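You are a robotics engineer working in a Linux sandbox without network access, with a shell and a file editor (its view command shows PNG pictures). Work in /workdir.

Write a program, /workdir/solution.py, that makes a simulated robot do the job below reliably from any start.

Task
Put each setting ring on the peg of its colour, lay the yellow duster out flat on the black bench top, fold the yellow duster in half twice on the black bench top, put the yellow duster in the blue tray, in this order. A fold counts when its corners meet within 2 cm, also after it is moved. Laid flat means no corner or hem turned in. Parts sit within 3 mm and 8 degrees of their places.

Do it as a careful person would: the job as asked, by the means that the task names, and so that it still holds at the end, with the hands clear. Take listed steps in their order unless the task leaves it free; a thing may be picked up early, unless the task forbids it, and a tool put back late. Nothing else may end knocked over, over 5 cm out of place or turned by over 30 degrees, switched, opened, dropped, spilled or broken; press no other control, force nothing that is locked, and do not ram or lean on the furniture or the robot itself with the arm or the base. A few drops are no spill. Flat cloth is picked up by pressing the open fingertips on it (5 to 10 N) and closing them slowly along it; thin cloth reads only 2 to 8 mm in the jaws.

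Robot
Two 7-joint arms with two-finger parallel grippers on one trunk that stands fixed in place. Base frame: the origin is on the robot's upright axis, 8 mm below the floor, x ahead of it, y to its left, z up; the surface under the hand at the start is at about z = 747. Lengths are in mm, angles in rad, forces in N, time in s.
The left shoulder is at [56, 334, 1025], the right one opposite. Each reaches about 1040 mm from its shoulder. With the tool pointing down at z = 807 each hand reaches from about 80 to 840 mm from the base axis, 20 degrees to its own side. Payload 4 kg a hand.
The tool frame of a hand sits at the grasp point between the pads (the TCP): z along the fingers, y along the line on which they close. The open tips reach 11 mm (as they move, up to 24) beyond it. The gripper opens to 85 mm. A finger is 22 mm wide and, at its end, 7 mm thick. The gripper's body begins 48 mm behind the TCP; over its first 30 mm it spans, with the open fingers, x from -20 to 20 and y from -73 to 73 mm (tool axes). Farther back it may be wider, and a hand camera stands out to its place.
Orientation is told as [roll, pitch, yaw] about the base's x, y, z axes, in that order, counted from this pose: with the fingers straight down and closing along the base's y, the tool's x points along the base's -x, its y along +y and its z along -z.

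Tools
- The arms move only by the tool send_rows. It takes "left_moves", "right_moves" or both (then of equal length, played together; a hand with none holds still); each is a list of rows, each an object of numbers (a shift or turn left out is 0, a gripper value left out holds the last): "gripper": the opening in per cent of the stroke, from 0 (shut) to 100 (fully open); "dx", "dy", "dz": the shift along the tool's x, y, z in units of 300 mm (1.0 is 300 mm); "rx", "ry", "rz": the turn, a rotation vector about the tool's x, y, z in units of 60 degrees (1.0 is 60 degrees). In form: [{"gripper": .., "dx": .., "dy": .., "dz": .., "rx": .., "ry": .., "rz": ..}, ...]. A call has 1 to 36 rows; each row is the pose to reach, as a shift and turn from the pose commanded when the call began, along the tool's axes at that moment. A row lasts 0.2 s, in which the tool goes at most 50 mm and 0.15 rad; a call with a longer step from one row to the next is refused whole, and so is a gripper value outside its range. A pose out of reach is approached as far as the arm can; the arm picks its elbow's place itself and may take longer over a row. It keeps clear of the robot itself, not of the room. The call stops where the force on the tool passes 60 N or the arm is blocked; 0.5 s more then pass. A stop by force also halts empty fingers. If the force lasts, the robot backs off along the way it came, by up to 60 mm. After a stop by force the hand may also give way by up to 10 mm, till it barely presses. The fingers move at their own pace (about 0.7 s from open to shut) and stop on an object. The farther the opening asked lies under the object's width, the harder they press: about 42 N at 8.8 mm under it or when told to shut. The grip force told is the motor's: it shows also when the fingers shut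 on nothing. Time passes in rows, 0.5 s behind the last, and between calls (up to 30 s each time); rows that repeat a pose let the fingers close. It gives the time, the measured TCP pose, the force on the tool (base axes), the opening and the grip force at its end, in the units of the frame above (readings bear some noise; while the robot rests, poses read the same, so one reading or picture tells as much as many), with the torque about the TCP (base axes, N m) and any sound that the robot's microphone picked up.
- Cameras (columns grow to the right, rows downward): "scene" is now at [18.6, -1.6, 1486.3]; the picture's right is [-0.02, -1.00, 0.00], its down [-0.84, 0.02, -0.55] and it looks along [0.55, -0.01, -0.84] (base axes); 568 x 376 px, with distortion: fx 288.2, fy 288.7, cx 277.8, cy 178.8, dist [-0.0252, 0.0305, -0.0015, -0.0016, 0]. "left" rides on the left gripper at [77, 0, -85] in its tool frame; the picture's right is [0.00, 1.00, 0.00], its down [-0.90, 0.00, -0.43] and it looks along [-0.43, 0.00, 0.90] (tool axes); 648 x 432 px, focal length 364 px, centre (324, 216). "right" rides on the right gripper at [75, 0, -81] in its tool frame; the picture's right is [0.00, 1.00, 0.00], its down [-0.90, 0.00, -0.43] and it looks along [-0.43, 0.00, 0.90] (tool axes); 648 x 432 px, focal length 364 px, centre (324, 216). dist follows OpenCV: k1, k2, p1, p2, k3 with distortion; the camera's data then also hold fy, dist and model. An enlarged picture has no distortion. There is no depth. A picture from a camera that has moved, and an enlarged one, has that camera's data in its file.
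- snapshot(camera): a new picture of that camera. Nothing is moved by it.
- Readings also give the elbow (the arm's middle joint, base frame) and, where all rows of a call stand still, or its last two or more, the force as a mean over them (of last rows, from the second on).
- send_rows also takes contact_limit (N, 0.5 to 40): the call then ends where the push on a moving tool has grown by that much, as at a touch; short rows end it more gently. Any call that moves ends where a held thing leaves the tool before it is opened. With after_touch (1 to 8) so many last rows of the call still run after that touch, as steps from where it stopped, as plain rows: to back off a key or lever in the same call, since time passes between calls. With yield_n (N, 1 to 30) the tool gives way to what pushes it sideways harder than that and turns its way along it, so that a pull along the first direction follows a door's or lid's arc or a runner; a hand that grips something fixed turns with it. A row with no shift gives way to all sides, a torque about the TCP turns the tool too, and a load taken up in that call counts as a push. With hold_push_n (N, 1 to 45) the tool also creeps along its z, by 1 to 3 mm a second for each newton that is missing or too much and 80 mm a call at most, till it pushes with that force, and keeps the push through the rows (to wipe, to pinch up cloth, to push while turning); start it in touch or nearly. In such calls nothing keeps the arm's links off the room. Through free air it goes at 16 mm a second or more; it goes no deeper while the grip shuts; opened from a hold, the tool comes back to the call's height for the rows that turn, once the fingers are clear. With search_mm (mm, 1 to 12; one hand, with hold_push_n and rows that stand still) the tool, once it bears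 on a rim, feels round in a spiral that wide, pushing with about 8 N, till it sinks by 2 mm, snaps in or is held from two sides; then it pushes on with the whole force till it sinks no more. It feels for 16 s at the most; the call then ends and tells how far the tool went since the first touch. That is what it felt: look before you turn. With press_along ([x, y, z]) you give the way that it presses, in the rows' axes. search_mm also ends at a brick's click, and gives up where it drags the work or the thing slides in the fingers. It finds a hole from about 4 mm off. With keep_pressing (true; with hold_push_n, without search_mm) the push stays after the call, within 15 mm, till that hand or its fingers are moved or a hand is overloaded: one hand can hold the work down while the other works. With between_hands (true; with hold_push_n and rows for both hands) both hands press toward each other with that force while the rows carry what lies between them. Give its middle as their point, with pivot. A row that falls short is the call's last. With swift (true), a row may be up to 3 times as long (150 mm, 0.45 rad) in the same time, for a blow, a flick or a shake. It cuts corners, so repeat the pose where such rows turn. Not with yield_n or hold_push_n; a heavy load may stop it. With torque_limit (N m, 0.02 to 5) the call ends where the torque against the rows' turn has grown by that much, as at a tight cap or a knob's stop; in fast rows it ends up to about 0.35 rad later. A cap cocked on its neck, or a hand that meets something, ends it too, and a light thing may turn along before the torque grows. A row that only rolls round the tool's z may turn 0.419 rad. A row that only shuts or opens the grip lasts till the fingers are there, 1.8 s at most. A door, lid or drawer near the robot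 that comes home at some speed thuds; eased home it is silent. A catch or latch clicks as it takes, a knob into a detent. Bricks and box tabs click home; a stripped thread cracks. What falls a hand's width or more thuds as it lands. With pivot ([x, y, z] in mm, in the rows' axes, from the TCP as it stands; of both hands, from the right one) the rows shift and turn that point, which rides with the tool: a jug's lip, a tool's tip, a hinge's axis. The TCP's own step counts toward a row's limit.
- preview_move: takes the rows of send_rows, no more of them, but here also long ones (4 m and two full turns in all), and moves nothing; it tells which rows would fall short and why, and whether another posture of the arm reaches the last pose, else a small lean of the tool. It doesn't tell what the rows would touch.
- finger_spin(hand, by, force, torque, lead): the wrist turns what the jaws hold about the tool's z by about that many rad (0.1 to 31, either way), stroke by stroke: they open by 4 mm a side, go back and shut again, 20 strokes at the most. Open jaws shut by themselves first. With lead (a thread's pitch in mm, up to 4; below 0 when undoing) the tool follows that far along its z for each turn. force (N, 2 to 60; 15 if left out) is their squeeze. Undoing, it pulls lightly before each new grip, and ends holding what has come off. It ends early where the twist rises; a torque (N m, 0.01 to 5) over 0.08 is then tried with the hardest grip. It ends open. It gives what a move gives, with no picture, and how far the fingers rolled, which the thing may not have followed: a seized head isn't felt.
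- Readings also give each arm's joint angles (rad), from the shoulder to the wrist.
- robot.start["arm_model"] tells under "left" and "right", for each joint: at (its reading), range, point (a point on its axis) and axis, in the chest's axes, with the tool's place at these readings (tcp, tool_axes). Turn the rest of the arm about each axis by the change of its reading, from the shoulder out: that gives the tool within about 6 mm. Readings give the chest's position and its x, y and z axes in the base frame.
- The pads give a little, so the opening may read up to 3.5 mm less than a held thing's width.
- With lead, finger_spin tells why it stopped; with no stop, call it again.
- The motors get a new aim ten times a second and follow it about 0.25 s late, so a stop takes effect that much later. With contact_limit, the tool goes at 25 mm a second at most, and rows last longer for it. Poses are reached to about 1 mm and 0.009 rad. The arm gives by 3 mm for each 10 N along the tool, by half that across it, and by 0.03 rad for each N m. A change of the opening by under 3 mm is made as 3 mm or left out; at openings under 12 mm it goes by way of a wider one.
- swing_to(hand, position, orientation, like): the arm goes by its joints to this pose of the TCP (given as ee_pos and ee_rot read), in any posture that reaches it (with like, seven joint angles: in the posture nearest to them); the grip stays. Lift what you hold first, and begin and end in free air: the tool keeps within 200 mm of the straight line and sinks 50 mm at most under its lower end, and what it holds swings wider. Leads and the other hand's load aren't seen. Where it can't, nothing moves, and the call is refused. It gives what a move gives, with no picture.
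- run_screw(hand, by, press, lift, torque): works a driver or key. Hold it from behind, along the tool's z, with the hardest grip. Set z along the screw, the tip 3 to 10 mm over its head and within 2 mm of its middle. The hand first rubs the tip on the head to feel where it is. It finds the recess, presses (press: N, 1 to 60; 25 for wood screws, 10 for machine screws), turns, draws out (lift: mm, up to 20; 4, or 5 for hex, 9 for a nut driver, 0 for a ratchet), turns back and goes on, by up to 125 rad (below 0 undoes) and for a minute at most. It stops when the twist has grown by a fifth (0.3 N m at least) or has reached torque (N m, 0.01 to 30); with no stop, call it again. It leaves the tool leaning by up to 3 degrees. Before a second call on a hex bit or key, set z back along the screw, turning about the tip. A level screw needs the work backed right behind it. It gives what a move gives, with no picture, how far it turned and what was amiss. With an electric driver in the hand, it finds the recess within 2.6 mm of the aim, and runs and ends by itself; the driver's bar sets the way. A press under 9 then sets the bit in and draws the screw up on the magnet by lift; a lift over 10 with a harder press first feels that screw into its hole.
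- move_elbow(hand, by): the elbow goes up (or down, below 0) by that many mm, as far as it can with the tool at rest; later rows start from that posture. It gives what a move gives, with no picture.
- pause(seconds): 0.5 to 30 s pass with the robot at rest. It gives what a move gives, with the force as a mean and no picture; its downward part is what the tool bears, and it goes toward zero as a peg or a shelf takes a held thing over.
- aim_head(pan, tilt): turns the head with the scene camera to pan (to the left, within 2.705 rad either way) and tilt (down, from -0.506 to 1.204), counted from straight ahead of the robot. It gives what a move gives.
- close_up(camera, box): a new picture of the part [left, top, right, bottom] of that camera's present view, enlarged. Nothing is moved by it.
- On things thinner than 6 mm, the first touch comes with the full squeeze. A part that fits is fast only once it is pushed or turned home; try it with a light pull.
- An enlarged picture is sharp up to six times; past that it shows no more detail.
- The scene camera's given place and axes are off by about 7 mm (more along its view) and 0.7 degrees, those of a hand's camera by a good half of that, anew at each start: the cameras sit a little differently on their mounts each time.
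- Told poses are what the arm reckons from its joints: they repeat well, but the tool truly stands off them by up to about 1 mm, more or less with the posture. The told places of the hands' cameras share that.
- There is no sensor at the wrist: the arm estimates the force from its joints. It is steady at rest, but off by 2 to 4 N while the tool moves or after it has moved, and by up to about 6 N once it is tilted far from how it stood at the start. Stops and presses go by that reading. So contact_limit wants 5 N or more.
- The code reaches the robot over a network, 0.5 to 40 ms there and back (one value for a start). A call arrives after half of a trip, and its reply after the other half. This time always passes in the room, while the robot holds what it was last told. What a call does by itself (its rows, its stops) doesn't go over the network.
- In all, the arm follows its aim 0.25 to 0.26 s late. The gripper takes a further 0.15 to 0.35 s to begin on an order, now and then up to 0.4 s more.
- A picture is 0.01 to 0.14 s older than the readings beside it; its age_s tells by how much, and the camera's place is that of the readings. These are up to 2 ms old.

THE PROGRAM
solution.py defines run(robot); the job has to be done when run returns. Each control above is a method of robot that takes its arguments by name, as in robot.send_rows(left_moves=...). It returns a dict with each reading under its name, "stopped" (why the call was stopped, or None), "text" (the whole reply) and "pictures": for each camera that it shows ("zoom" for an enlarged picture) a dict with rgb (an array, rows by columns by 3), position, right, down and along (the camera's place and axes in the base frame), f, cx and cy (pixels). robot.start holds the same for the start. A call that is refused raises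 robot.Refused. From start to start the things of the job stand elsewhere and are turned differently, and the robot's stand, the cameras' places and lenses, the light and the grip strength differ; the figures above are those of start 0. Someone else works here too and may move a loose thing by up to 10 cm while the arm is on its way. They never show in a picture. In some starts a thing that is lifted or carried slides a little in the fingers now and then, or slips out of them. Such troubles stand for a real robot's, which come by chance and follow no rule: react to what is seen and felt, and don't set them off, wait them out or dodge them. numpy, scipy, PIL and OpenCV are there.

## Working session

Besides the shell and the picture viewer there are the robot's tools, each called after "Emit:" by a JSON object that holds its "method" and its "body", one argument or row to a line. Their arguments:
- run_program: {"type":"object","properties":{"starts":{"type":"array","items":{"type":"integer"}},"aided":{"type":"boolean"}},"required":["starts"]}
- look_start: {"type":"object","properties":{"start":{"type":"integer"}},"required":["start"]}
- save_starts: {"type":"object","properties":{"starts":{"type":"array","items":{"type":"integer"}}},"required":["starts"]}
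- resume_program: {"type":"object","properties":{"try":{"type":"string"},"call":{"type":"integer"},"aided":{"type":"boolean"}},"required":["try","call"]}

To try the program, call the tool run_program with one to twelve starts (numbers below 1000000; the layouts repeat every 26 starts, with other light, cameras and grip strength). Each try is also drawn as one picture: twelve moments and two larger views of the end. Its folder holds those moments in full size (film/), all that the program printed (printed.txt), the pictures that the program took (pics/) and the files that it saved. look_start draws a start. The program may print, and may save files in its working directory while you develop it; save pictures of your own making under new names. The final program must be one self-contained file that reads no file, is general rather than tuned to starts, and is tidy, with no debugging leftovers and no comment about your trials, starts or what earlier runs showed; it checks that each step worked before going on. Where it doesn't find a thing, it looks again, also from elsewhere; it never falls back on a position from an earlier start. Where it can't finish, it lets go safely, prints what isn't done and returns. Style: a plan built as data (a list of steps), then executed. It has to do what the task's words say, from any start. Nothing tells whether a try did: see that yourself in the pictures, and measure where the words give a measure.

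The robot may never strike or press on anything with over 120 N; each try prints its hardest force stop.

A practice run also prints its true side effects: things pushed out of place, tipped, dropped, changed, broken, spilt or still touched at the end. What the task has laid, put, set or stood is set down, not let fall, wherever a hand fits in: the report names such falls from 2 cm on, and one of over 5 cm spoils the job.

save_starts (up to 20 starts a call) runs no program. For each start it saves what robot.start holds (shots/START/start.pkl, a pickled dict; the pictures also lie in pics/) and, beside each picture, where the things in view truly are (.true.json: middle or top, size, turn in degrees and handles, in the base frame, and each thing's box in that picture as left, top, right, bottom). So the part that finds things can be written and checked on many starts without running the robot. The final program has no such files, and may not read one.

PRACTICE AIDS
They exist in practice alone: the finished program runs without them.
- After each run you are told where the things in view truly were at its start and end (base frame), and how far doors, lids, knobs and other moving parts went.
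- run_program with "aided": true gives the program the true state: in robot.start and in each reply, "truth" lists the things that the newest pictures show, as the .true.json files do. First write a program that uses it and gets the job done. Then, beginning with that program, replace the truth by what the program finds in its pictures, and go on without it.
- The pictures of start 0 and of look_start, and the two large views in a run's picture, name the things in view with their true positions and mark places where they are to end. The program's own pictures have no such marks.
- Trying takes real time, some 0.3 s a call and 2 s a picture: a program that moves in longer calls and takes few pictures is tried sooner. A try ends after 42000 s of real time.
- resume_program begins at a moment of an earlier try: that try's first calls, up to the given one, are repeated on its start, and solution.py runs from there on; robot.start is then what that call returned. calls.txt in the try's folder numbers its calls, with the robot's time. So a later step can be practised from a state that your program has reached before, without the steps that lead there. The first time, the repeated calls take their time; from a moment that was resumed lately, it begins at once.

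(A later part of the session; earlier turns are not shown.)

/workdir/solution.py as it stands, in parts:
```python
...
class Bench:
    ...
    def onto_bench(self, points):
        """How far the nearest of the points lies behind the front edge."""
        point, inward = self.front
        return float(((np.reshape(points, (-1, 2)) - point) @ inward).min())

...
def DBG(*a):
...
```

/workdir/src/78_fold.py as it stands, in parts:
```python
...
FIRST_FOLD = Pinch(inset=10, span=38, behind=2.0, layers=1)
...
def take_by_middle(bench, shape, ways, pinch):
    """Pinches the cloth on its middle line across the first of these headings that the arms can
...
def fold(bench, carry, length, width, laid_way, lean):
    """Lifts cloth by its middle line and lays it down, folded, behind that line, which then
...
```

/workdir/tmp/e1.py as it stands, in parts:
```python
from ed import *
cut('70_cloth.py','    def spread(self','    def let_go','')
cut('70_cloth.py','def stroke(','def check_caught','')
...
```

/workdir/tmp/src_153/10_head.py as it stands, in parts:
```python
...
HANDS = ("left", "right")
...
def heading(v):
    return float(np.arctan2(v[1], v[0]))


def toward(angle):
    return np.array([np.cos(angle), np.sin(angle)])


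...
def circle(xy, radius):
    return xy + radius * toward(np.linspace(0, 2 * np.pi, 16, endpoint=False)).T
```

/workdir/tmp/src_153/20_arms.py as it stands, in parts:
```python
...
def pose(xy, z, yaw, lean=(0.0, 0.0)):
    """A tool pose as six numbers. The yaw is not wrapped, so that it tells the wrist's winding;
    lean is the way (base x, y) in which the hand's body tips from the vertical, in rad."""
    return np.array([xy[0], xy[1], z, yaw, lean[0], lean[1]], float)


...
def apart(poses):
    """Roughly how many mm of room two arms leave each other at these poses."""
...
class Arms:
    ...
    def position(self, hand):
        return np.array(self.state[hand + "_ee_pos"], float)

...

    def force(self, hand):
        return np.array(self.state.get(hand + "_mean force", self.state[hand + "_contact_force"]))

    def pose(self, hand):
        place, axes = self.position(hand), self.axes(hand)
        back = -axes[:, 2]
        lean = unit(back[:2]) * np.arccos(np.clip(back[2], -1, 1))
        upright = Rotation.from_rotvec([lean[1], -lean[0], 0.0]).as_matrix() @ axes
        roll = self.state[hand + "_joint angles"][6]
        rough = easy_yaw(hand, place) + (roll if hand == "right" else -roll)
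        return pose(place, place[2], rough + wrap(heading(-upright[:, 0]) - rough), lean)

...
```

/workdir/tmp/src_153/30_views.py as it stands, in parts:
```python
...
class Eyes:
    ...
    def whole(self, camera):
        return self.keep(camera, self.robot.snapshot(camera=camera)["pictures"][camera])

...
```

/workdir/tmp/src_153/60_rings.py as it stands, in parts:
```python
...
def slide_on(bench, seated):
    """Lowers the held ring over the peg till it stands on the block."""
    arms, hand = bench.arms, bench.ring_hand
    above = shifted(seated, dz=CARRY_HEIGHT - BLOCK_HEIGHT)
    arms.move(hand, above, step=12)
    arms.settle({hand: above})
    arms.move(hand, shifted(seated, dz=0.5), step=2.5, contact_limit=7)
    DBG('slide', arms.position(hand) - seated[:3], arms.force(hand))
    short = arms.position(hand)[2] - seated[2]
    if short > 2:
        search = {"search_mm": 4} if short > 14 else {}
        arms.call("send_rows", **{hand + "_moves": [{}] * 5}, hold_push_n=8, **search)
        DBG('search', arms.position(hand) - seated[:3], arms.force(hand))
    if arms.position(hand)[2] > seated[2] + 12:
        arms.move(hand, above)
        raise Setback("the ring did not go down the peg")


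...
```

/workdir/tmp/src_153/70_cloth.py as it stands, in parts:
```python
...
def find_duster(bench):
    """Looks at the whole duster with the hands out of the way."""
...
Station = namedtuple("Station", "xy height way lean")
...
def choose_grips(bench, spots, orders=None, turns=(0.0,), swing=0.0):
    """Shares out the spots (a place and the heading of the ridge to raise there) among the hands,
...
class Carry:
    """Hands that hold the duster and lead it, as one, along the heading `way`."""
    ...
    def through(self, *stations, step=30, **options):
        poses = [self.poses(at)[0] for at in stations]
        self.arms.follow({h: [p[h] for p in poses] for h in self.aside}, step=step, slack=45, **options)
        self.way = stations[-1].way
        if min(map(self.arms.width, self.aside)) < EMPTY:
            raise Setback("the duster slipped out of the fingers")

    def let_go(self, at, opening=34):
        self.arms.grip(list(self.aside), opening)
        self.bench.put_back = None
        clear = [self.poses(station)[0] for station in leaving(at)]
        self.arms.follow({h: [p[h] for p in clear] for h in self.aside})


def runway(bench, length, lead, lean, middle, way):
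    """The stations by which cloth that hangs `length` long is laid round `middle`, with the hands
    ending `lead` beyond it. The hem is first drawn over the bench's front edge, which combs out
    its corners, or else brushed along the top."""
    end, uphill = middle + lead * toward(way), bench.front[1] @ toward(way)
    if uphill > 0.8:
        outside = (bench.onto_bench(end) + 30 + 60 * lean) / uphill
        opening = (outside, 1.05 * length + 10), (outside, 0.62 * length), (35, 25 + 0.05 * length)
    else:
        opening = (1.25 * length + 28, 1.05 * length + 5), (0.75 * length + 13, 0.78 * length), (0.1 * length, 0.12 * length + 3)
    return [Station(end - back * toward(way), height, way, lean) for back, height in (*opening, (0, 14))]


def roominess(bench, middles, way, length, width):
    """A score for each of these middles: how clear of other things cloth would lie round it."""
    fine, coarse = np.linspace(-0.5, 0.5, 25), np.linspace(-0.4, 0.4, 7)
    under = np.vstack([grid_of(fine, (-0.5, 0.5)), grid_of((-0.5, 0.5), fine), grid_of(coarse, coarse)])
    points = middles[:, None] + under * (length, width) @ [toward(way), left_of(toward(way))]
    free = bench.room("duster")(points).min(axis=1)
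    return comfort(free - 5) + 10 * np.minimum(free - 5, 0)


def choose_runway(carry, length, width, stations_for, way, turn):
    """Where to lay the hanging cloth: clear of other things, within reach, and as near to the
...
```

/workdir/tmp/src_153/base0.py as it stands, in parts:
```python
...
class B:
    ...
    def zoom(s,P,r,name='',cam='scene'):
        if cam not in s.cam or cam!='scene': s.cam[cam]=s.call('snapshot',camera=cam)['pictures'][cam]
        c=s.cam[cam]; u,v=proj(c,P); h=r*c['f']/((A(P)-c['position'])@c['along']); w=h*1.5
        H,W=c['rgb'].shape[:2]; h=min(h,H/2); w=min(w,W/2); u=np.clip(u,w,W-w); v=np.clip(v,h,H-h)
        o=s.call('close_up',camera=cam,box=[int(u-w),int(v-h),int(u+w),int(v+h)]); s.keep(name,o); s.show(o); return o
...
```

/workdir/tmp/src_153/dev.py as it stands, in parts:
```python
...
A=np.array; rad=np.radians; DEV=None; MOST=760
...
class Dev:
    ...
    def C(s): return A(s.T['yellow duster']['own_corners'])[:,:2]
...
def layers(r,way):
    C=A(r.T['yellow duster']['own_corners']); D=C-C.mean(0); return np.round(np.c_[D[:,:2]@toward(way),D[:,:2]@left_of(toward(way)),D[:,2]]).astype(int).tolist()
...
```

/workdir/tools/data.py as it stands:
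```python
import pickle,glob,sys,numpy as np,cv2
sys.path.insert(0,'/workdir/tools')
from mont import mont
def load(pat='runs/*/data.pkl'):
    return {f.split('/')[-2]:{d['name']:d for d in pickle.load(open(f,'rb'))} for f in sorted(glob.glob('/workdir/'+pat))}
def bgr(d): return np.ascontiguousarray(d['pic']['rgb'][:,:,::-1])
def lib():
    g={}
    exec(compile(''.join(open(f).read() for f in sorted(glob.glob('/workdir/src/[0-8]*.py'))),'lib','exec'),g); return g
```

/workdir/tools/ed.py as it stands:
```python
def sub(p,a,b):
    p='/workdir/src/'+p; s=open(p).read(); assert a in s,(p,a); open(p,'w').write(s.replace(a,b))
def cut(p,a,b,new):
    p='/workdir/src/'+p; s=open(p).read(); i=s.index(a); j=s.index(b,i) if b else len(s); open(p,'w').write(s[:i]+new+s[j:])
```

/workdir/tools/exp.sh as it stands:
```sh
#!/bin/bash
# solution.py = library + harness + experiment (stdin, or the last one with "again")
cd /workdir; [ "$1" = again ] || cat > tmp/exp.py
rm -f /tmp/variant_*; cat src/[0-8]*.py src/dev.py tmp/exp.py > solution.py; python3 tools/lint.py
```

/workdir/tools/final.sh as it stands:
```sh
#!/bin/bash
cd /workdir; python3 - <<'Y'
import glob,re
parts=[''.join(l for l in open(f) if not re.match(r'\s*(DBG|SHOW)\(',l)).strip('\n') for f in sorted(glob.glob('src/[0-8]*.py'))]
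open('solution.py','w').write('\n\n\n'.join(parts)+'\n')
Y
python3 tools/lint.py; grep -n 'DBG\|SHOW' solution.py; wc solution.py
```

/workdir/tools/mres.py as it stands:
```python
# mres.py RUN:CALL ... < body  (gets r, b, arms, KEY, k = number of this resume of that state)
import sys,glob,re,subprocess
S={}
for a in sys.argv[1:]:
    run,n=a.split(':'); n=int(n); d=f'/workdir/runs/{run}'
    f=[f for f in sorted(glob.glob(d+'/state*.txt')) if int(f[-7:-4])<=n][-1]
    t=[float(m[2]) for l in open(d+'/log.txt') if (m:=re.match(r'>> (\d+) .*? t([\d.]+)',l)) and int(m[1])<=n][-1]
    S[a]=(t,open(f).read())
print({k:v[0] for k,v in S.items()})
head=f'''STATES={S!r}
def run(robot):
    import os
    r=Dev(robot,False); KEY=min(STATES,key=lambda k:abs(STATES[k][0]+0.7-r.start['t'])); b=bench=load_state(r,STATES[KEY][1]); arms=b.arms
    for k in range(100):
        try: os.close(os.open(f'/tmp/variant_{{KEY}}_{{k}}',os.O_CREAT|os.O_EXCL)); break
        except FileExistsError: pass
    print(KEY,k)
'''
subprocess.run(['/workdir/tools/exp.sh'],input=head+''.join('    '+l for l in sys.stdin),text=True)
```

View /workdir/tmp/a.png

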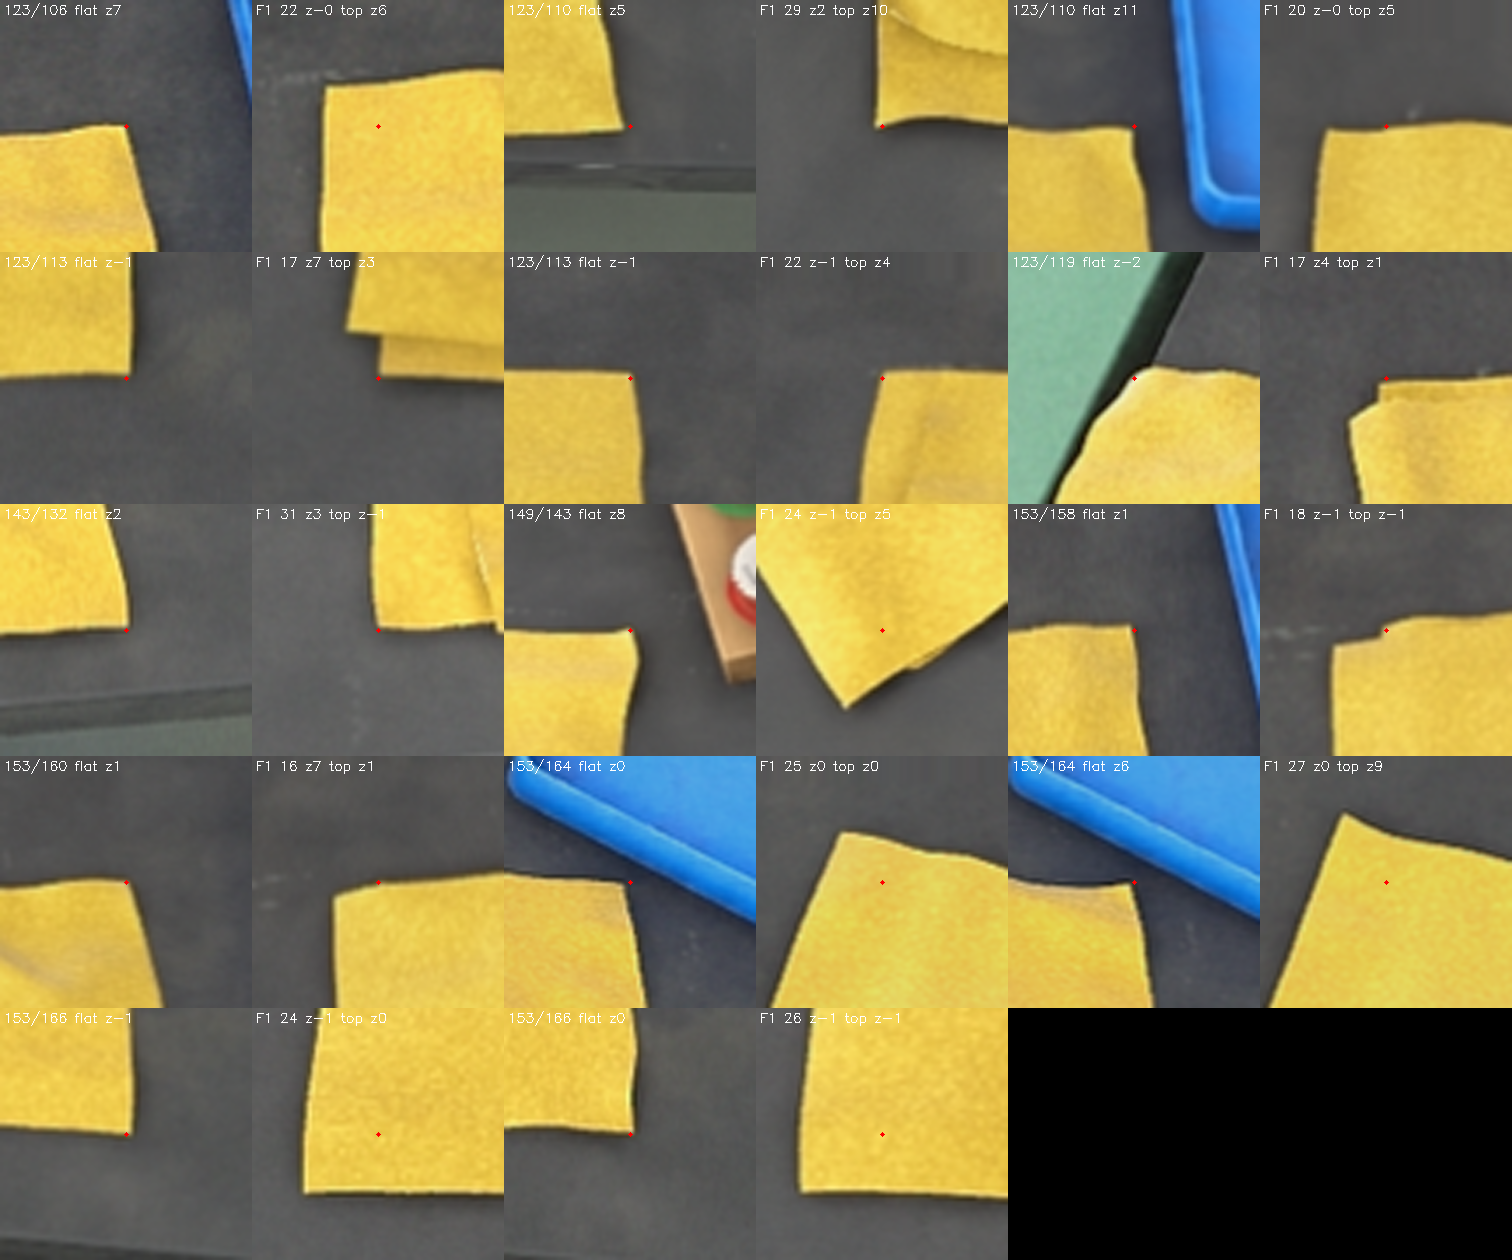

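```bash
cd /workdir && for s in 153_start164 153_start166 149_start143 153_start158; do echo == $s; grep -h "STEP\|SETBACK" runs/$s/log.txt | grep -v "ring\|find\|move the\|measure" | cut -c1-70| tr '\n' ';'; echo; done; for f in runs/153*/log.txt; do grep -A8 "STEP fold the duster in half again" $f | grep grips; done | cut -c1-150 | head -14; tail -3 runs/153_start164/calls.txt
```

```text
== 153_start164
#102 STEP fit the head's camera to the hand's;#102 STEP lay the duster out flat;#143 STEP lay the duster out flat;#151 SETBACK the fingers did not catch the cloth;#152 STEP lay the duster out flat;#271 SETBACK the duster slipped out of the fingers;#275 STEP lay the duster out flat;#280 SETBACK the fingers met something above the cloth;#281 STEP lay the duster out flat;#407 STEP fold the duster in half;#422 STEP fold the duster in half again;#435 SETBACK the corners of the second fold do not meet;#435 STEP lay the duster out flat;#470 SETBACK the duster slipped out of the fingers;#474 STEP lay the duster out flat;#485 SETBACK the duster slipped out of the fingers;#489 STEP lay the duster out flat;#699 STEP fold the duster in half;#713 STEP fold the duster in half again;#726 SETBACK the corners of the second fold do not meet;#726 STEP lay the duster out flat;#759 SETBACK the fingers did not catch the cloth;#760 STEP lay the duster out flat;
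== 153_start166
#104 STEP fit the head's camera to the hand's;#104 STEP lay the duster out flat;#189 STEP fold the duster in half;#202 STEP fold the duster in half again;#216 STEP put the duster in the tray;#246 STEP forced;#246 SETBACK forced;#246 STEP lay the duster out flat;#334 STEP fold the duster in half;#347 STEP fold the duster in half again;#360 SETBACK the corners of the second fold do not meet;#360 STEP lay the duster out flat;#470 STEP fold the duster in half;#483 STEP fold the duster in half again;#496 STEP put the duster in the tray;#526 STEP forced;
== 149_start143
#111 STEP fit the head's camera to the hand's;#111 STEP lay the duster out flat;#223 STEP fold the duster in half;#237 STEP fold the duster in half again;#251 SETBACK the corners of the second fold do not meet;#251 STEP lay the duster out flat;#309 SETBACK the fingers did not catch the cloth;#310 STEP lay the duster out flat;#320 SETBACK the duster slipped out of the fingers;#324 STEP lay the duster out flat;#426 STEP fold the duster in half;#439 STEP fold the duster in half again;#452 SETBACK the corners of the second fold do not meet;#452 STEP lay the duster out flat;#463 SETBACK the duster slipped out of the fingers;#467 STEP lay the duster out flat;#475 SETBACK the fingers did not catch the cloth;#476 STEP lay the duster out flat;
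== 153_start158
#125 STEP fit the head's camera to the hand's;#125 STEP lay the duster out flat;#153 SETBACK the fingers did not catch the cloth;#155 STEP lay the duster out flat;#165 SETBACK the duster slipped out of the fingers;#170 STEP lay the duster out flat;#258 STEP fold the duster in half;#271 STEP fold the duster in half again;#285 SETBACK the corners of the second fold do not meet;#285 STEP lay the duster out flat;#490 STEP fold the duster in half;#503 STEP fold the duster in half again;#516 STEP put the duster in the tray;#546 STEP forced;
#228   grips ('left', [424.5, 129. ], [269.7,  -0. ,  -0. ]) ('right', [423.8,   8.9], [89.7,  0. ,  0. ]) 12.11
#510   grips ('left', [425.8, 128.6], [270.2,   0. ,  -0. ]) ('right', [426.2,   9.1], [90.2, -0. ,  0. ]) 11.43
#325   grips ('left', [422.5, 239.9], [298.4,   0. ,  -0. ]) ('right', [479.3, 134.7], [118.4,  -0. ,   0. ]) 11.52
#648   grips ('left', [423.2, 238.3], [298.5,   0. ,  -0. ]) ('right', [480.4, 133. ], [118.5,  -0. ,   0. ]) 11.83
#273   grips ('left', [457.5,  99.5], [276.6,   0. ,  -0. ]) ('right', [471.3, -20.5], [96.6, -0. ,  0. ]) 12.78
#505   grips ('left', [466.8,  88.4], [275.7,   0. ,  -0. ]) ('right', [478.9, -32.1], [95.7, -0. ,  0. ]) 13.06
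#492   grips ('left', [448.9, 131.7], [269.6,  -0. ,  -0. ]) ('right', [448. ,  11.9], [89.6,  0. ,  0. ]) 11.78
#664   grips ('left', [449.2, 130. ], [269.7,  -0. ,  -0. ]) ('right', [448.5,  10.2], [89.7,  0. ,  0. ]) 11.75
#212   grips ('left', [465. , 126.8], [282.1,   0. ,  -0. ]) ('right', [490.4,   8.5], [102.1,  -0. ,   0. ]) 13.02
#439   grips ('left', [466.2,  89.4], [276.2,   0. ,  -0. ]) ('right', [479. , -28.9], [96.2, -0. ,  0. ]) 10.96
#248   grips ('left', [446.7,  71.2], [270.4,   0. ,  -0. ]) ('right', [447.5, -48.2], [90.4, -0. ,  0. ]) 11.41
#393   grips ('left', [446.8,  70.2], [271.1,   0. ,  -0. ]) ('right', [449. , -47.8], [91.1, -0. ,  0. ]) 9.94
#424   grips ('left', [476.8, -45.6], [252.6,  -0. ,  -0. ]) ('right', [ 443.2, -152.6], [72.6,  0. ,  0. ]) 4.2
#715   grips ('left', [477.5, -53.4], [251.8,  -0. ,  -0. ]) ('right', [ 441.2, -163.7], [71.8,  0. ,  0. ]) 8.11
759 1736.4 s send_rows
760 1740.1 s send_rows
761 1740.1 s snapshot
```

```bash
cd /workdir && export PYTHONPATH=$PYTHONPATH:tools; python3 - <<'X'
from shp import *
import types
np.set_printoptions(precision=0,suppress=True)
b=types.SimpleNamespace(z=742,outlines={'stand':circle(np.array([900,400]),20),'tray':circle(np.array([900,-400]),20)},arms=types.SimpleNamespace(wall_room=lambda p:200))
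for ang in (0,-0.3,-0.5):
  for x in (380,450):
    for y in (-120,0,120):
        m=np.array([x,y]); a=60*toward(ang)
        g=choose_grips(b,[(m+s*a,heading(a)) for s in (1,-1)],orders=[('right','left')],swing=-np.pi/2-ang)
        print(ang,x,y,g and [(h,np.degrees(p[3:])) for h,p in g.items()],g and round(apart(g)))
X
python3 tools/mres.py 153_start166:334 153_start164:407 149_start143:426 <<'X'
side, shape = b.duster_side, find_duster(b)
def report(tag):
    find_duster(b); C=A(r.T['yellow duster']['own_corners'],float); D=np.linalg.norm(C[:,None]-C,axis=2)+np.eye(4)*999; print(tag,np.round(D.min(1)),layers(r,b.crease))
carry = take_by_middle(b, shape, [-np.pi / 2], FIRST_FOLD)
L=side/2
if k==0: fold(b, carry, L, side, -np.pi / 2, 0.17)
if k==1: fold(b, carry, L, side, heading(b.front[1]), 0.17)
if k==2:
    st = choose_runway(carry, L, side, partial(runway, b, L, L / 2 - 22, 0.17), -np.pi/2, 0.6); e=st[-1]
    st=[e._replace(xy=e.xy-back*toward(e.way),height=h) for back,h in ((330,1.05*L+5),(280,0.92*L),(140,0.75*L),(20,25),(0,14))]
    carry.through(Station(carry.start, 60, carry.way, 0), Station(carry.start, L + 10, carry.way, 0), st[0]); zoom(b,'scene',st[0].xy,250,60); carry.through(*st[1:]); carry.let_go(e); b.crease=carry.way
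report('F1')
X
```

```text
0 380 -120 [('right', array([180.,  -0.,   0.])), ('left', array([180., -17.,   0.]))] 10
0 380 0 [('right', array([180.,  -0.,   0.])), ('left', array([ 0., -9., -0.]))] 33
0 380 120 [('right', array([180.,  -0.,   0.])), ('left', array([ 0., -9., -0.]))] 28
0 450 -120 [('right', array([180.,  -0.,   0.])), ('left', array([180., -17.,   0.]))] 10
0 450 0 [('right', array([180.,  -0.,   0.])), ('left', array([180., -17.,   0.]))] 10
0 450 120 [('right', array([180.,  -0.,   0.])), ('left', array([ 0., -9., -0.]))] 26
-0.3 380 -120 [('right', array([163.,  -0.,   0.])), ('left', array([-17.,  -8.,   3.]))] 37
-0.3 380 0 [('right', array([163.,  -0.,   0.])), ('left', array([-17.,  -8.,   3.]))] 37
-0.3 380 120 [('right', array([163.,  -0.,   0.])), ('left', array([-17.,   0.,  -0.]))] 9
-0.3 450 -120 [('right', array([163.,  -0.,   0.])), ('left', array([-17.,  -8.,   3.]))] 37
-0.3 450 0 [('right', array([163.,  -0.,   0.])), ('left', array([-17.,  -8.,   3.]))] 37
-0.3 450 120 [('right', array([163.,  -0.,   0.])), ('left', array([163., -16.,   5.]))] 10
-0.5 380 -120 [('right', array([151.,  -0.,   0.])), ('left', array([-29.,  -8.,   4.]))] 37
-0.5 380 0 [('right', array([151.,  -0.,   0.])), ('left', array([-29.,   0.,  -0.]))] 12
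-0.5 380 120 [('right', array([151.,   8.,  -4.])), ('left', array([151.,  -8.,   4.]))] 8
-0.5 450 -120 [('right', array([151.,  -0.,   0.])), ('left', array([-29.,  -8.,   4.]))] 37
-0.5 450 0 [('right', array([151.,  -0.,   0.])), ('left', array([151., -15.,   8.]))] 10
-0.5 450 120 [('right', array([151.,  -0.,   0.])), ('left', array([151., -15.,   8.]))] 10
{'153_start166:334': 606.5, '153_start164:407': 918.0, '149_start143:426': 924.4}
```

Emit:
{"method": "resume_program", "body": {
  "try": "153_start166",
  "call": 334,
  "aided": true
}}

```text
start 166: the program ran to its end; ended at 635 s after 16 calls; force stops 0; side effects: none; picture: runs/154_start166/film.png
truly, at the start (base frame, mm): wooden peg stand middle [558.0, 244.0, 753.0], turned -180.0 degrees; white-banded setting ring middle [577.0, 385.0, 741.0], turned -27.0 degrees; blue-banded setting ring middle [492.0, 14.0, 741.0], turned 60.0 degrees; green-banded setting ring middle [714.0, 307.0, 741.0], turned -79.0 degrees; red-banded setting ring middle [550.0, 140.0, 741.0], turned 39.0 degrees; yellow duster middle [778.0, -69.0, 753.0], its own corners [[692.0, -46.0, 734.0], [706.0, -173.0, 734.0], [837.0, -49.0, 780.0], [783.0, 42.0, 740.0]], 23% lying open; black bench top top [635.0, -117.0, 734.0], turned -94.0 degrees; tray top [637.0, -435.0, 738.0], turned -96.0 degrees; blue tray middle [637.0, -435.0, 746.0], turned -96.0 degrees
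truly, at the end (base frame, mm): wooden peg stand middle [555.0, 244.0, 753.0], turned -180.0 degrees; white-banded setting ring middle [640.0, 244.0, 759.0], turned -41.0 degrees; blue-banded setting ring middle [590.0, 244.0, 759.0], turned 87.0 degrees; green-banded setting ring middle [535.0, 244.0, 759.0], turned -87.0 degrees; red-banded setting ring middle [475.0, 244.0, 759.0], turned 55.0 degrees; yellow duster middle [448.0, 59.0, 736.0], its own corners [[271.0, 146.0, 739.0], [622.0, 144.0, 737.0], [629.0, 143.0, 735.0], [271.0, 142.0, 737.0]], 51% lying open; black bench top top [635.0, -117.0, 734.0], turned -94.0 degrees; tray top [637.0, -435.0, 738.0], turned -96.0 degrees; brass thumb nut middle [454.0, 673.0, 742.0], turned -94.0 degrees; blue tray middle [637.0, -435.0, 746.0], turned -96.0 degrees
153_start166:334 0
F1 [4. 7. 7. 4.] [[-2, -177, 2], [0, 174, 0], [1, 181, -2], [2, -177, 0]]
```

Emit:
{"method": "resume_program", "body": {
  "try": "153_start166",
  "call": 334,
  "aided": true
}}

```text
start 166: the program crashed; ended at 629 s after 11 calls; force stops 0; side effects: gc cloth is still touched; picture: runs/155_start166/film.png
truly, at the start (base frame, mm): wooden peg stand middle [558.0, 244.0, 753.0], turned -180.0 degrees; white-banded setting ring middle [577.0, 385.0, 741.0], turned -27.0 degrees; blue-banded setting ring middle [492.0, 14.0, 741.0], turned 60.0 degrees; green-banded setting ring middle [714.0, 307.0, 741.0], turned -79.0 degrees; red-banded setting ring middle [550.0, 140.0, 741.0], turned 39.0 degrees; yellow duster middle [778.0, -69.0, 753.0], its own corners [[692.0, -46.0, 734.0], [706.0, -173.0, 734.0], [837.0, -49.0, 780.0], [783.0, 42.0, 740.0]], 23% lying open; black bench top top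 [635.0, -117.0, 734.0], turned -94.0 degrees; tray top [637.0, -435.0, 738.0], turned -96.0 degrees; blue tray middle [637.0, -435.0, 746.0], turned -96.0 degrees
truly, at the end (base frame, mm): wooden peg stand middle [555.0, 244.0, 753.0], turned -180.0 degrees; green-banded setting ring middle [535.0, 244.0, 759.0], turned -87.0 degrees; red-banded setting ring middle [475.0, 244.0, 759.0], turned 55.0 degrees; yellow duster middle [233.0, 26.0, 762.0], its own corners [[59.0, -54.0, 741.0], [278.0, 205.0, 737.0], [297.0, 204.0, 735.0], [72.0, -51.0, 744.0]], 36% lying open; black bench top top [635.0, -117.0, 734.0], turned -94.0 degrees; tray top [637.0, -435.0, 738.0], turned -96.0 degrees
153_start166:334 1
Traceback (most recent call last):
  File "solution.py", line 2055, in run
    if k==1: fold(b, carry, L, side, heading(b.front[1]), 0.17)
             ~~~~^^^^^^^^^^^^^^^^^^^^^^^^^^^^^^^^^^^^^^^^^^^^^^
  File "solution.py", line 1771, in fold
    carry.through(Station(carry.start, 60, carry.way, 0), Station(carry.start, length + 10, carry.way, 0),
    ~~~~~~~~~~~~~^^^^^^^^^^^^^^^^^^^^^^^^^^^^^^^^^^^^^^^^^^^^^^^^^^^^^^^^^^^^^^^^^^^^^^^^^^^^^^^^^^^^^^^^^
  File "solution.py", line 1443, in through
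    self.arms.follow({h: [p[h] for p in poses] for h in self.aside}, step=step, slack=45, **options)
    ~~~~~~~~~~~~~~~~^^^^^^^^^^^^^^^^^^^^^^^^^^^^^^^^^^^^^^^^^^^^^^^^^^^^^^^^^^^^^^^^^^^^^^^^^^^^^^^^
  File "solution.py", line 306, in follow
    raise Setback(f"the {h} hand fell short of its pose")
<run_path>.Setback: the right hand fell short of its pose
```

Emit:
{"method": "resume_program", "body": {
  "try": "153_start166",
  "call": 334,
  "aided": true
}}

```text
start 166: the program ran to its end; ended at 638 s after 18 calls; force stops 0; side effects: none; picture: runs/156_start166/film.png
truly, at the start (base frame, mm): wooden peg stand middle [558.0, 244.0, 753.0], turned -180.0 degrees; white-banded setting ring middle [577.0, 385.0, 741.0], turned -27.0 degrees; blue-banded setting ring middle [492.0, 14.0, 741.0], turned 60.0 degrees; green-banded setting ring middle [714.0, 307.0, 741.0], turned -79.0 degrees; red-banded setting ring middle [550.0, 140.0, 741.0], turned 39.0 degrees; yellow duster middle [778.0, -69.0, 753.0], its own corners [[692.0, -46.0, 734.0], [706.0, -173.0, 734.0], [837.0, -49.0, 780.0], [783.0, 42.0, 740.0]], 23% lying open; black bench top top [635.0, -117.0, 734.0], turned -94.0 degrees; tray top [637.0, -435.0, 738.0], turned -96.0 degrees; blue tray middle [637.0, -435.0, 746.0], turned -96.0 degrees
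truly, at the end (base frame, mm): wooden peg stand middle [555.0, 244.0, 753.0], turned -180.0 degrees; white-banded setting ring middle [640.0, 244.0, 759.0], turned -41.0 degrees; blue-banded setting ring middle [590.0, 244.0, 759.0], turned 87.0 degrees; green-banded setting ring middle [535.0, 244.0, 759.0], turned -87.0 degrees; red-banded setting ring middle [475.0, 244.0, 759.0], turned 55.0 degrees; yellow duster middle [450.0, 58.0, 735.0], its own corners [[271.0, 142.0, 739.0], [625.0, 143.0, 736.0], [630.0, 142.0, 735.0], [273.0, 139.0, 738.0]], 51% lying open; black bench top top [635.0, -117.0, 734.0], turned -94.0 degrees; tray top [637.0, -435.0, 738.0], turned -96.0 degrees; brass thumb nut middle [454.0, 673.0, 742.0], turned -94.0 degrees; blue tray middle [637.0, -435.0, 746.0], turned -96.0 degrees
153_start166:334 2
F1 [4. 5. 5. 4.] [[-1, -179, 2], [-1, 175, -1], [0, 180, -2], [2, -177, 1]]
```

```bash
cd /workdir && awk '/^#334 STEP/{f=1} /^#347 STEP/{f=0} f' runs/153_start166/log.txt | cut -c1-200; echo; cut -c1-200 runs/154_start166/log.txt;  awk '/^#470 STEP/{f=1} /^#483 STEP/{f=0} f' runs/153_start166/log.txt | grep '^#' | cut -c1-200
```

```text
#334 STEP fold the duster in half
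>> 335 snapshot {'camera': 'scene'}
>> 336 close_up {'camera': 'scene', 'box': [154, 146, 408, 314]}
#336 TRUE 1.0 [350, 354, 353, 353, 502, 496] [[265, 178, 734], [615, 152, 734], [594, -202, 734], [242, -175, 734]]
#336   rect [357.2 357.7 353.  356. ] misfit 2.91 blunt 8.11 wavy 4.42 area 1.03
#336   frame [431.3 -13.1] [ -69.2 -997.6] 361.48 359.41 361.41
#336   grips ('right', [598.3, -22.8], [176.,  -0.,   0.]) ('left', [259.7,   0.7], [176.,  -0.,   0.]) 100.53
>> 337 send_ 15 3s t611.1 | l [259.3, 0.0, 807.3] y176 F[-0.5, -0.2, -0.1] w37.9 e167 j-1.2 | r [597.4, -21.9, 807.4] y176 F[-0.6, 0.6, -0.5] w37.9 e-162 j-0.6
>> 338 send_ 10 2s t613.6 | l [259.4, 1.0, 759.1] y176 F[-0.7, -1.2, 1.8] w37.9 e131 j-1.2 | r [598.7, -23.1, 759.4] y176 F[-0.4, -0.6, 0.3] w37.9 e-155 j-0.6
>> 339 close_up {'camera': 'scene', 'box': [141, 141, 420, 326]}
#339   strayed 18.37
>> 340 send_ 3 3s t614.7 | l [260.4, 0.6, 757.7] y176 F[-0.21, -1.15, 4.24] w37.9 e130 j-1.2 | r [599.3, -22.3, 757.6] y176 F[-1.76, -1.06, 5.97] w38.4 e-154 j-0.6
>> 341 send_ 6 30s t621.9 | l [260.5, 0.6, 759.3] y176 F[0.09, -0.6, 7.65] w2.8 e131 j-1.2 | r [600.0, -21.9, 759.2] y176 F[-1.8, -0.5, 7.55] w2.8 e-154 j-0.6
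#341   pinch [2.8, 2.8]
#341   runway [448.  -18.4] -90.0 -7.14
>> 342 send_ 27 32s t628.8 | l [277.4, -22.3, 768.8] y-180 F[0.9, 1.0, -0.4] w2.8 e101 j-1.4 | r [616.7, -23.6, 765.7] y180 F[-1.1, -0.2, 0.9] w2.4 e-201 j-0.4
>> 343 send_ 1 4s t630.1 | l [277.5, -22.3, 768.8] y-180 F[0.81, 0.97, -0.42] w34.0 e102 j-1.4 | r [616.7, -23.6, 765.5] y180 F[-1.19, -0.16, 0.9] w33.6 e-201 j-0.4
>> 344 send_ 4 1s t631.4 | l [277.7, -29.6, 872.5] y-180 F[0.5, 0.3, -0.7] w33.6 e151 j-1.3 | r [618.0, -30.9, 871.9] y180 F[-0.6, 0.1, -0.6] w33.6 e-217 j-0.4
>> 345 send_ 14 2s t634.9 | l [329.9, 399.7, 1029.8] y180 F[1.1, -2.0, -1.7] w33.6 e335 j0.2 | r [330.3, -400.2, 1029.2] y-180 F[-1.3, -1.0, 0.0] w33.6 e-333 j0.3
>> 346 snapshot {'camera': 'scene'}
>> 347 close_up {'camera': 'scene', 'box': [157, 152, 357, 285]}
#347 TRUE 0.51 [353, 5, 342, 24, 358, 337] [[270, 145, 735], [623, 143, 737], [628, 142, 735], [286, 127, 734]]
#347   meet 6.59 2.57 1.63
#347   rect [181.1 356.  181.  360. ] misfit 5.41 blunt 10.77 wavy 4.86 area 1.03

>> 1 snapshot {'camera': 'scene'}
>> 2 snapshot {'camera': 'left'}
>> 3 snapshot {'camera': 'right'}
>> 4 snapshot {'camera': 'scene'}
>> 5 close_up {'camera': 'scene', 'box': [154, 146, 408, 315]}
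#5 TRUE 1.0 [350, 354, 353, 353, 502, 496] [[265, 178, 734], [615, 152, 734], [594, -202, 734], [242, -175, 734]]
#5   frame [431.2 -13. ] [ -69.4 -997.6] 361.48 359.37 361.41
#5   grips ('right', [598.1, -22.8], [176.,  -0.,   0.]) ('left', [259.6,   0.7], [176.,  -0.,   0.]) 100.6
>> 6 send_ 15 3s t611.1 | l [259.2, 0.6, 807.8] y176 F[-0.8, -0.7, 0.1] w37.9 e167 j-1.2 | r [597.4, -21.4, 807.0] y176 F[-0.6, 0.5, -0.3] w37.9 e-161 j-0.6
>> 7 send_ 11 2s t613.8 | l [260.5, 0.6, 759.3] y176 F[0.0, -1.5, 0.2] w37.9 e131 j-1.2 | r [597.6, -23.8, 759.4] y176 F[-0.4, 0.5, 1.0] w37.9 e-154 j-0.6
>> 8 close_up {'camera': 'scene', 'box': [141, 141, 420, 326]}
#8   strayed 44.9
>> 9 send_ 3 3s t615.0 | l [260.7, -0.0, 758.0] y176 F[-0.95, -0.61, 6.68] w38.4 e130 j-1.2 | r [598.6, -23.0, 757.8] y176 F[-1.57, -0.36, 5.08] w37.9 e-154 j-0.6
>> 10 send_ 6 31s t622.1 | l [260.8, 0.2, 759.2] y176 F[1.0, -0.83, 7.72] w2.8 e131 j-1.2 | r [599.4, -22.8, 759.1] y176 F[-1.48, -0.84, 7.52] w2.8 e-154 j-0.6
#10   pinch [2.8, 2.8]
#10   runway [448.  -18.4] -90.0 -7.14
>> 11 send_ 27 32s t628.7 | l [277.9, -22.7, 767.2] y180 F[1.0, -0.3, -1.3] w2.8 e97 j-1.3 | r [615.7, -21.8, 765.4] y-180 F[-1.1, 1.4, 1.3] w2.8 e-200 j-0.4
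>> 12 send_ 1 5s t630.0 | l [277.8, -22.5, 768.4] y180 F[1.24, -0.49, -0.95] w33.6 e100 j-1.3 | r [616.0, -22.7, 765.4] y-180 F[-0.92, 0.44, 0.67] w34.0 e-200 j-0.4
>> 13 send_ 4 1s t631.5 | l [278.7, -30.7, 871.6] y180 F[1.4, -0.3, 0.1] w33.6 e150 j-1.3 | r [618.1, -31.0, 872.9] y180 F[-1.0, 0.5, 0.1] w34.0 e-217 j-0.4
>> 14 send_ 14 2s t634.8 | l [328.3, 400.4, 1030.9] y-180 F[-0.1, -1.5, -1.8] w33.6 e335 j0.2 | r [330.8, -401.5, 1027.9] y-180 F[-1.1, -1.4, 0.5] w34.0 e-333 j0.3
>> 15 snapshot {'camera': 'scene'}
>> 16 close_up {'camera': 'scene', 'box': [159, 153, 358, 284]}
#16 TRUE 0.51 [351, 7, 358, 4, 358, 351] [[271, 146, 739], [622, 144, 737], [629, 143, 735], [271, 142, 737]]
#470 STEP fold the duster in half
#472 TRUE 1.0 [350, 350, 353, 347, 496, 495] [[594, -194, 740], [617, 156, 735], [267, 180, 734], [247, -173, 735]]
#472   rect [354.7 353.5 353.9 355.6] misfit 1.15 blunt 8.22 wavy 4.74 area 1.03
#472   frame [432.9  -9.4] [ -60.8 -998.2] 360.24 359.46 360.19
#472   grips ('right', [599.9, -17.7], [176.5,  -0. ,   0. ]) ('left', [261.1,   2.9], [176.5,  -0. ,   0. ]) 99.76
#475   strayed 2.04
#477   pinch [2.8, 2.8]
#477   runway [448. -18.] -90.0 -7.11
#483 TRUE 0.51 [7, 353, 25, 337, 353, 337] [[624, 139, 734], [624, 144, 740], [271, 145, 734], [287, 125, 734]]
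#483   meet 9.81 2.88 2.07
#483   rect [180.1 358.  181.  360. ] misfit 2.19 blunt 8.94 wavy 5.59 area 1.03
```

```bash
cd /workdir; export PYTHONPATH=$PYTHONPATH:tools; python3 tools/mres.py 153_start166:342 153_start166:478 <<'X'
side = b.duster_side; L=side/2
def report(tag):
    b.eyes.whole('scene'); C=A(r.T['yellow duster']['own_corners'],float); D=np.linalg.norm(C[:,None]-C,axis=2)+np.eye(4)*999; print(tag,np.round(D.min(1)),layers(r,-np.pi/2))
carry=Carry(b,HANDS,-np.pi/2); e=Station(carry.start,14,-np.pi/2,0.17)
path=lambda *P:[e._replace(xy=e.xy-back*toward(e.way),height=h) for back,h in P]
report('0')
std=((1.25*L+28,1.05*L+5),(0.75*L+13,0.78*L),(0.1*L,0.12*L+3),(0,14))
long=((330,1.05*L+5),(280,0.92*L),(140,0.75*L),(20,25),(0,14))
for i in range(3):
    carry.through(*path((20,60),(60,L+10)))
    if i==0: zoom(b,'scene',e.xy+[-170,60],60,30); report('hang')
    carry.through(*path(*(std,long)[k%2])); report(('std','long')[k%2])
X
```

```text
{'153_start166:342': 628.8, '153_start166:478': 950.1}
```

Emit:
{"method": "resume_program", "body": {
  "try": "153_start166",
  "call": 342,
  "aided": true
}}

```text
start 166: the program ran to its end; ended at 647 s after 15 calls; force stops 0; side effects: gc cloth is still touched; picture: runs/157_start166/film.png
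truly, at the start (base frame, mm): wooden peg stand middle [558.0, 244.0, 753.0], turned -180.0 degrees; white-banded setting ring middle [577.0, 385.0, 741.0], turned -27.0 degrees; blue-banded setting ring middle [492.0, 14.0, 741.0], turned 60.0 degrees; green-banded setting ring middle [714.0, 307.0, 741.0], turned -79.0 degrees; red-banded setting ring middle [550.0, 140.0, 741.0], turned 39.0 degrees; yellow duster middle [778.0, -69.0, 753.0], its own corners [[692.0, -46.0, 734.0], [706.0, -173.0, 734.0], [837.0, -49.0, 780.0], [783.0, 42.0, 740.0]], 23% lying open; black bench top top [635.0, -117.0, 734.0], turned -94.0 degrees; tray top [637.0, -435.0, 738.0], turned -96.0 degrees; blue tray middle [637.0, -435.0, 746.0], turned -96.0 degrees
truly, at the end (base frame, mm): wooden peg stand middle [555.0, 244.0, 753.0], turned -180.0 degrees; green-banded setting ring middle [535.0, 244.0, 759.0], turned -87.0 degrees; red-banded setting ring middle [475.0, 244.0, 759.0], turned 55.0 degrees; yellow duster middle [449.0, 59.0, 737.0], its own corners [[270.0, 145.0, 734.0], [623.0, 144.0, 738.0], [629.0, 141.0, 735.0], [286.0, 125.0, 734.0]], 50% lying open; black bench top top [635.0, -117.0, 734.0], turned -94.0 degrees; tray top [637.0, -435.0, 738.0], turned -96.0 degrees; blue tray middle [637.0, -435.0, 746.0], turned -96.0 degrees
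153_start166:342 0
0 [24.  5.  5. 24.] [[-6, -182, 0], [-4, 171, 2], [-3, 176, 0], [12, -166, -1]]
hang [24. 18. 18. 24.] [[-8, -179, -4], [-9, 171, -2], [8, 176, -4], [10, -168, 8]]
std [26.  7.  7. 26.] [[-6, -182, -1], [-6, 171, 2], [-3, 177, 0], [14, -166, -1]]
std [26.  7.  7. 26.] [[-8, -181, -1], [-5, 171, 3], [-2, 176, 0], [14, -167, -1]]
std [26.  7.  7. 26.] [[-6, -182, -1], [-5, 171, 3], [-2, 177, 0], [14, -166, -1]]
```

Emit:
{"method": "resume_program", "body": {
  "try": "153_start166",
  "call": 342,
  "aided": true
}}

```text
start 166: the program ran to its end; ended at 651 s after 15 calls; force stops 0; side effects: gc cloth is still touched; picture: runs/158_start166/film.png
truly, at the start (base frame, mm): wooden peg stand middle [558.0, 244.0, 753.0], turned -180.0 degrees; white-banded setting ring middle [577.0, 385.0, 741.0], turned -27.0 degrees; blue-banded setting ring middle [492.0, 14.0, 741.0], turned 60.0 degrees; green-banded setting ring middle [714.0, 307.0, 741.0], turned -79.0 degrees; red-banded setting ring middle [550.0, 140.0, 741.0], turned 39.0 degrees; yellow duster middle [778.0, -69.0, 753.0], its own corners [[692.0, -46.0, 734.0], [706.0, -173.0, 734.0], [837.0, -49.0, 780.0], [783.0, 42.0, 740.0]], 23% lying open; black bench top top [635.0, -117.0, 734.0], turned -94.0 degrees; tray top [637.0, -435.0, 738.0], turned -96.0 degrees; blue tray middle [637.0, -435.0, 746.0], turned -96.0 degrees
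truly, at the end (base frame, mm): wooden peg stand middle [555.0, 244.0, 753.0], turned -180.0 degrees; green-banded setting ring middle [535.0, 244.0, 759.0], turned -87.0 degrees; red-banded setting ring middle [475.0, 244.0, 759.0], turned 55.0 degrees; yellow duster middle [448.0, 58.0, 737.0], its own corners [[269.0, 142.0, 736.0], [623.0, 141.0, 736.0], [628.0, 140.0, 735.0], [285.0, 126.0, 734.0]], 50% lying open; black bench top top [635.0, -117.0, 734.0], turned -94.0 degrees; tray top [637.0, -435.0, 738.0], turned -96.0 degrees; blue tray middle [637.0, -435.0, 746.0], turned -96.0 degrees
153_start166:342 1
0 [24.  5.  5. 24.] [[-6, -182, 0], [-4, 171, 2], [-3, 176, 0], [12, -166, -1]]
hang [24. 18. 18. 24.] [[-8, -179, -4], [-9, 171, -2], [8, 176, -4], [10, -168, 8]]
long [23.  5.  5. 23.] [[-5, -182, 0], [-4, 172, 1], [-3, 177, 0], [12, -166, -2]]
long [23.  6.  6. 23.] [[-6, -182, 0], [-3, 171, 1], [-3, 177, 0], [11, -166, -2]]
long [23.  5.  5. 23.] [[-5, -182, 1], [-4, 172, 1], [-3, 177, 0], [11, -166, -1]]
```

```bash
cd /workdir && ls runs/157_start166 && cp runs/157_start166/w*.png tmp/a.png; python3 - <<'X'
import cv2,glob,numpy as np
ims=[cv2.imread(f) for f in glob.glob('/workdir/runs/15[67]_start166/w*.png')]
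cv2.imwrite('/workdir/tmp/a.png',np.hstack(ims))
X
```

```text
calls.txt
film
film.png
log.txt
pics
printed.txt
solution.py
w006.png
```

View /workdir/tmp/a.png

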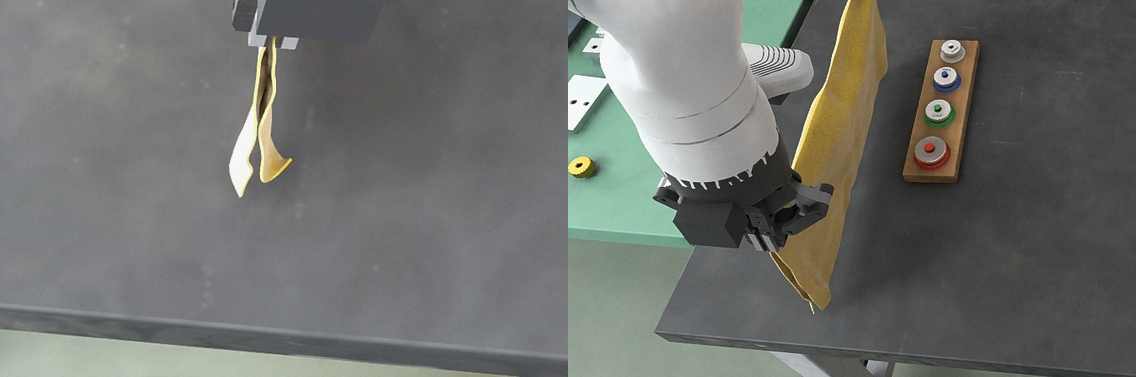

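```bash
cd /workdir && export PYTHONPATH=$PYTHONPATH:tools; python3 - <<'X'
from ed import *
cut('70_cloth.py','def runway(','def roominess','''def runway(bench, length, lead, lean, middle, way):
    """The stations by which cloth that hangs `length` long is laid round `middle`, with the hands
    ending `lead` beyond it. The hem is first drawn over the bench's front edge, which combs out
    its corners, or else brushed onto the top at a shallow angle."""
    end, uphill = middle + lead * toward(way), bench.front[1] @ toward(way)
    if uphill > 0.8:
        outside = (bench.onto_bench(end) + 30 + 60 * lean) / uphill
        approach = [(outside, 1.05 * length + 10), (outside, 0.62 * length), (35, 25 + 0.05 * length)]
    else:
        touch = 1.25 * length
        approach = [(touch + 50, 1.05 * length + 5), (touch + 43, length - 8), (touch - 40, length - 25),
                    (0.75 * length + 13, 0.78 * length), (0.1 * length, 0.12 * length + 3)]
    return [Station(end - back * toward(way), height, way, lean) for back, height in (*approach, (0, 14))]


''')
cut('20_arms.py','    def force(self','    def pose(self','')
sub('60_rings.py',"DBG('slide', arms.position(hand) - seated[:3], arms.force(hand))","DBG('slide', arms.position(hand) - seated[:3])")
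sub('60_rings.py',"DBG('search', arms.position(hand) - seated[:3], arms.force(hand))","DBG('search', arms.position(hand) - seated[:3])")
X
tools/final.sh; awk 'length>110 {print FILENAME": "FNR": "length": "$0}' src/[0-8]*.py | grep -v 'DBG(' | cut -c1-170; head -5 solution.py; python3 -m pyflakes solution.py 2>&1 | head
```

```text
 1912 10725 89849 solution.py
src/20_arms.py: 176: 122:         if any(self.wall_room(p) < min(self.wall_room(here) - 3, 0) for knot in knots for p, here in zip(knot, knots[0])):
src/30_views.py: 26: 117:         xy = self.place[:2] + rays[..., :2] * (USUAL_BENCH_HEIGHT - self.place[2]) / np.minimum(rays[..., 2:], -0.01)
src/30_views.py: 27: 113:         samples = cv2.blur(np.float32(rgb), (3, 3))[::3, ::3][(np.abs(xy - (660, -50)) < (340, 450)).all(axis=2)]
src/50_bench.py: 54: 120:             room = cv2.remap(far, np.float32(points / 5 + [0, 150]), None, cv2.INTER_LINEAR, None, cv2.BORDER_REPLICATE)
src/50_bench.py: 105: 117:             choices.append((min(ease(hand, p), self.arms.wall_room(p), 45) - 8 * abs(lean - 0.2) - 8 * abs(turn), p))
src/60_rings.py: 194: 115:     return any(rim.support > least and dist(rim.xy, peg.xy) < 7 and abs(rim.radius - radius) < 1.2 for rim in rims)
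src/60_rings.py: 215: 114:     for patch in plan.patches(plan.shaped(plan.shaped(odd & ~known, cv2.MORPH_CLOSE, 4), cv2.MORPH_OPEN, 7), 180):
src/60_rings.py: 231: 117:     take, put = max(([tip_pose(xy - 10 * lean * toward(axis), bench.z + 6, wound(hand, xy, yaw), lean * toward(axis))
src/60_rings.py: 233: 113:                      for yaw in (axis, axis + np.pi) for leans in ((-0.4, 0.4), (0, 0.7), (0, -0.7))), key=merit)
src/70_cloth.py: 50: 116:             ends.append([a + share * (b - a) + inward * np.median(depth[(abs(along - share) < 0.17) & (depth < 60)])
src/70_cloth.py: 62: 112:         green = cv2.remap(view.rgb[..., 1], np.float32(view.pixels(strip, self.plan.z)), None, cv2.INTER_LINEAR)
src/70_cloth.py: 75: 113:         return 1.15 * np.hypot(self.ledge(corner, one, left_of(one)), self.ledge(corner, other, -left_of(other)))
src/70_cloth.py: 166: 111:                 room = min(apart(poses), apart({h: shifted(p, dz=LARGEST_SIDE / 2) for h, p in poses.items()}))
src/70_cloth.py: 302: 118:             merit += carry.poses(trial[0])[1] / 2 + min(carry.poses(at)[1] for at in (trial[-1], *leaving(trial[-1])))
src/70_cloth.py: 325: 116:         way = [(middle - [130, 0], height), (middle + [min(height, 300) / 2, 0], 35)] if height > 75 else [(xy, 35)]
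src/70_cloth.py: 326: 114:         arms.follow({h: [within_reach(h, tip_of(p)[:2] + to - xy, bench.z + up, p[3], p[4:])[1] for to, up in way]
src/70_cloth.py: 336: 121:         before = {h: arms.width(h) for h in before if arms.width(h) > ONE_RIDGE and abs(arms.width(h) - before[h]) > 0.5}
src/75_flat.py: 16: 118:     clear = gap([shape.hull], np.vstack(bench.others("duster"))) > -6 and gap(bench.others("duster"), shape.hull) > -6
src/75_flat.py: 83: 117:     stations = choose_runway(carry, LARGEST_SIDE - 40, LARGEST_SIDE - 30, stations_for, heading(bench.front[1]), 0.3)
src/75_flat.py: 134: 114:             arms.follow({h: [shifted(p, reach * out, up) for reach, up in SKIM] for h, p in down.items()}, step=6)
src/75_flat.py: 161: 116:     return [shape.facing(way)[:2] for way in sorted(facings, key=lambda way: -hem_merit(shape, way) - facings[way])]
src/75_flat.py: 182: 112:         choices = (choose_grips(bench, spots_behind(shape, *ends, back, 11 + 12 * bench.misses), turns=ANY_TURN)
import contextlib
import itertools
from collections import Counter, namedtuple
from functools import partial
python3.13: No module named pyflakes
```

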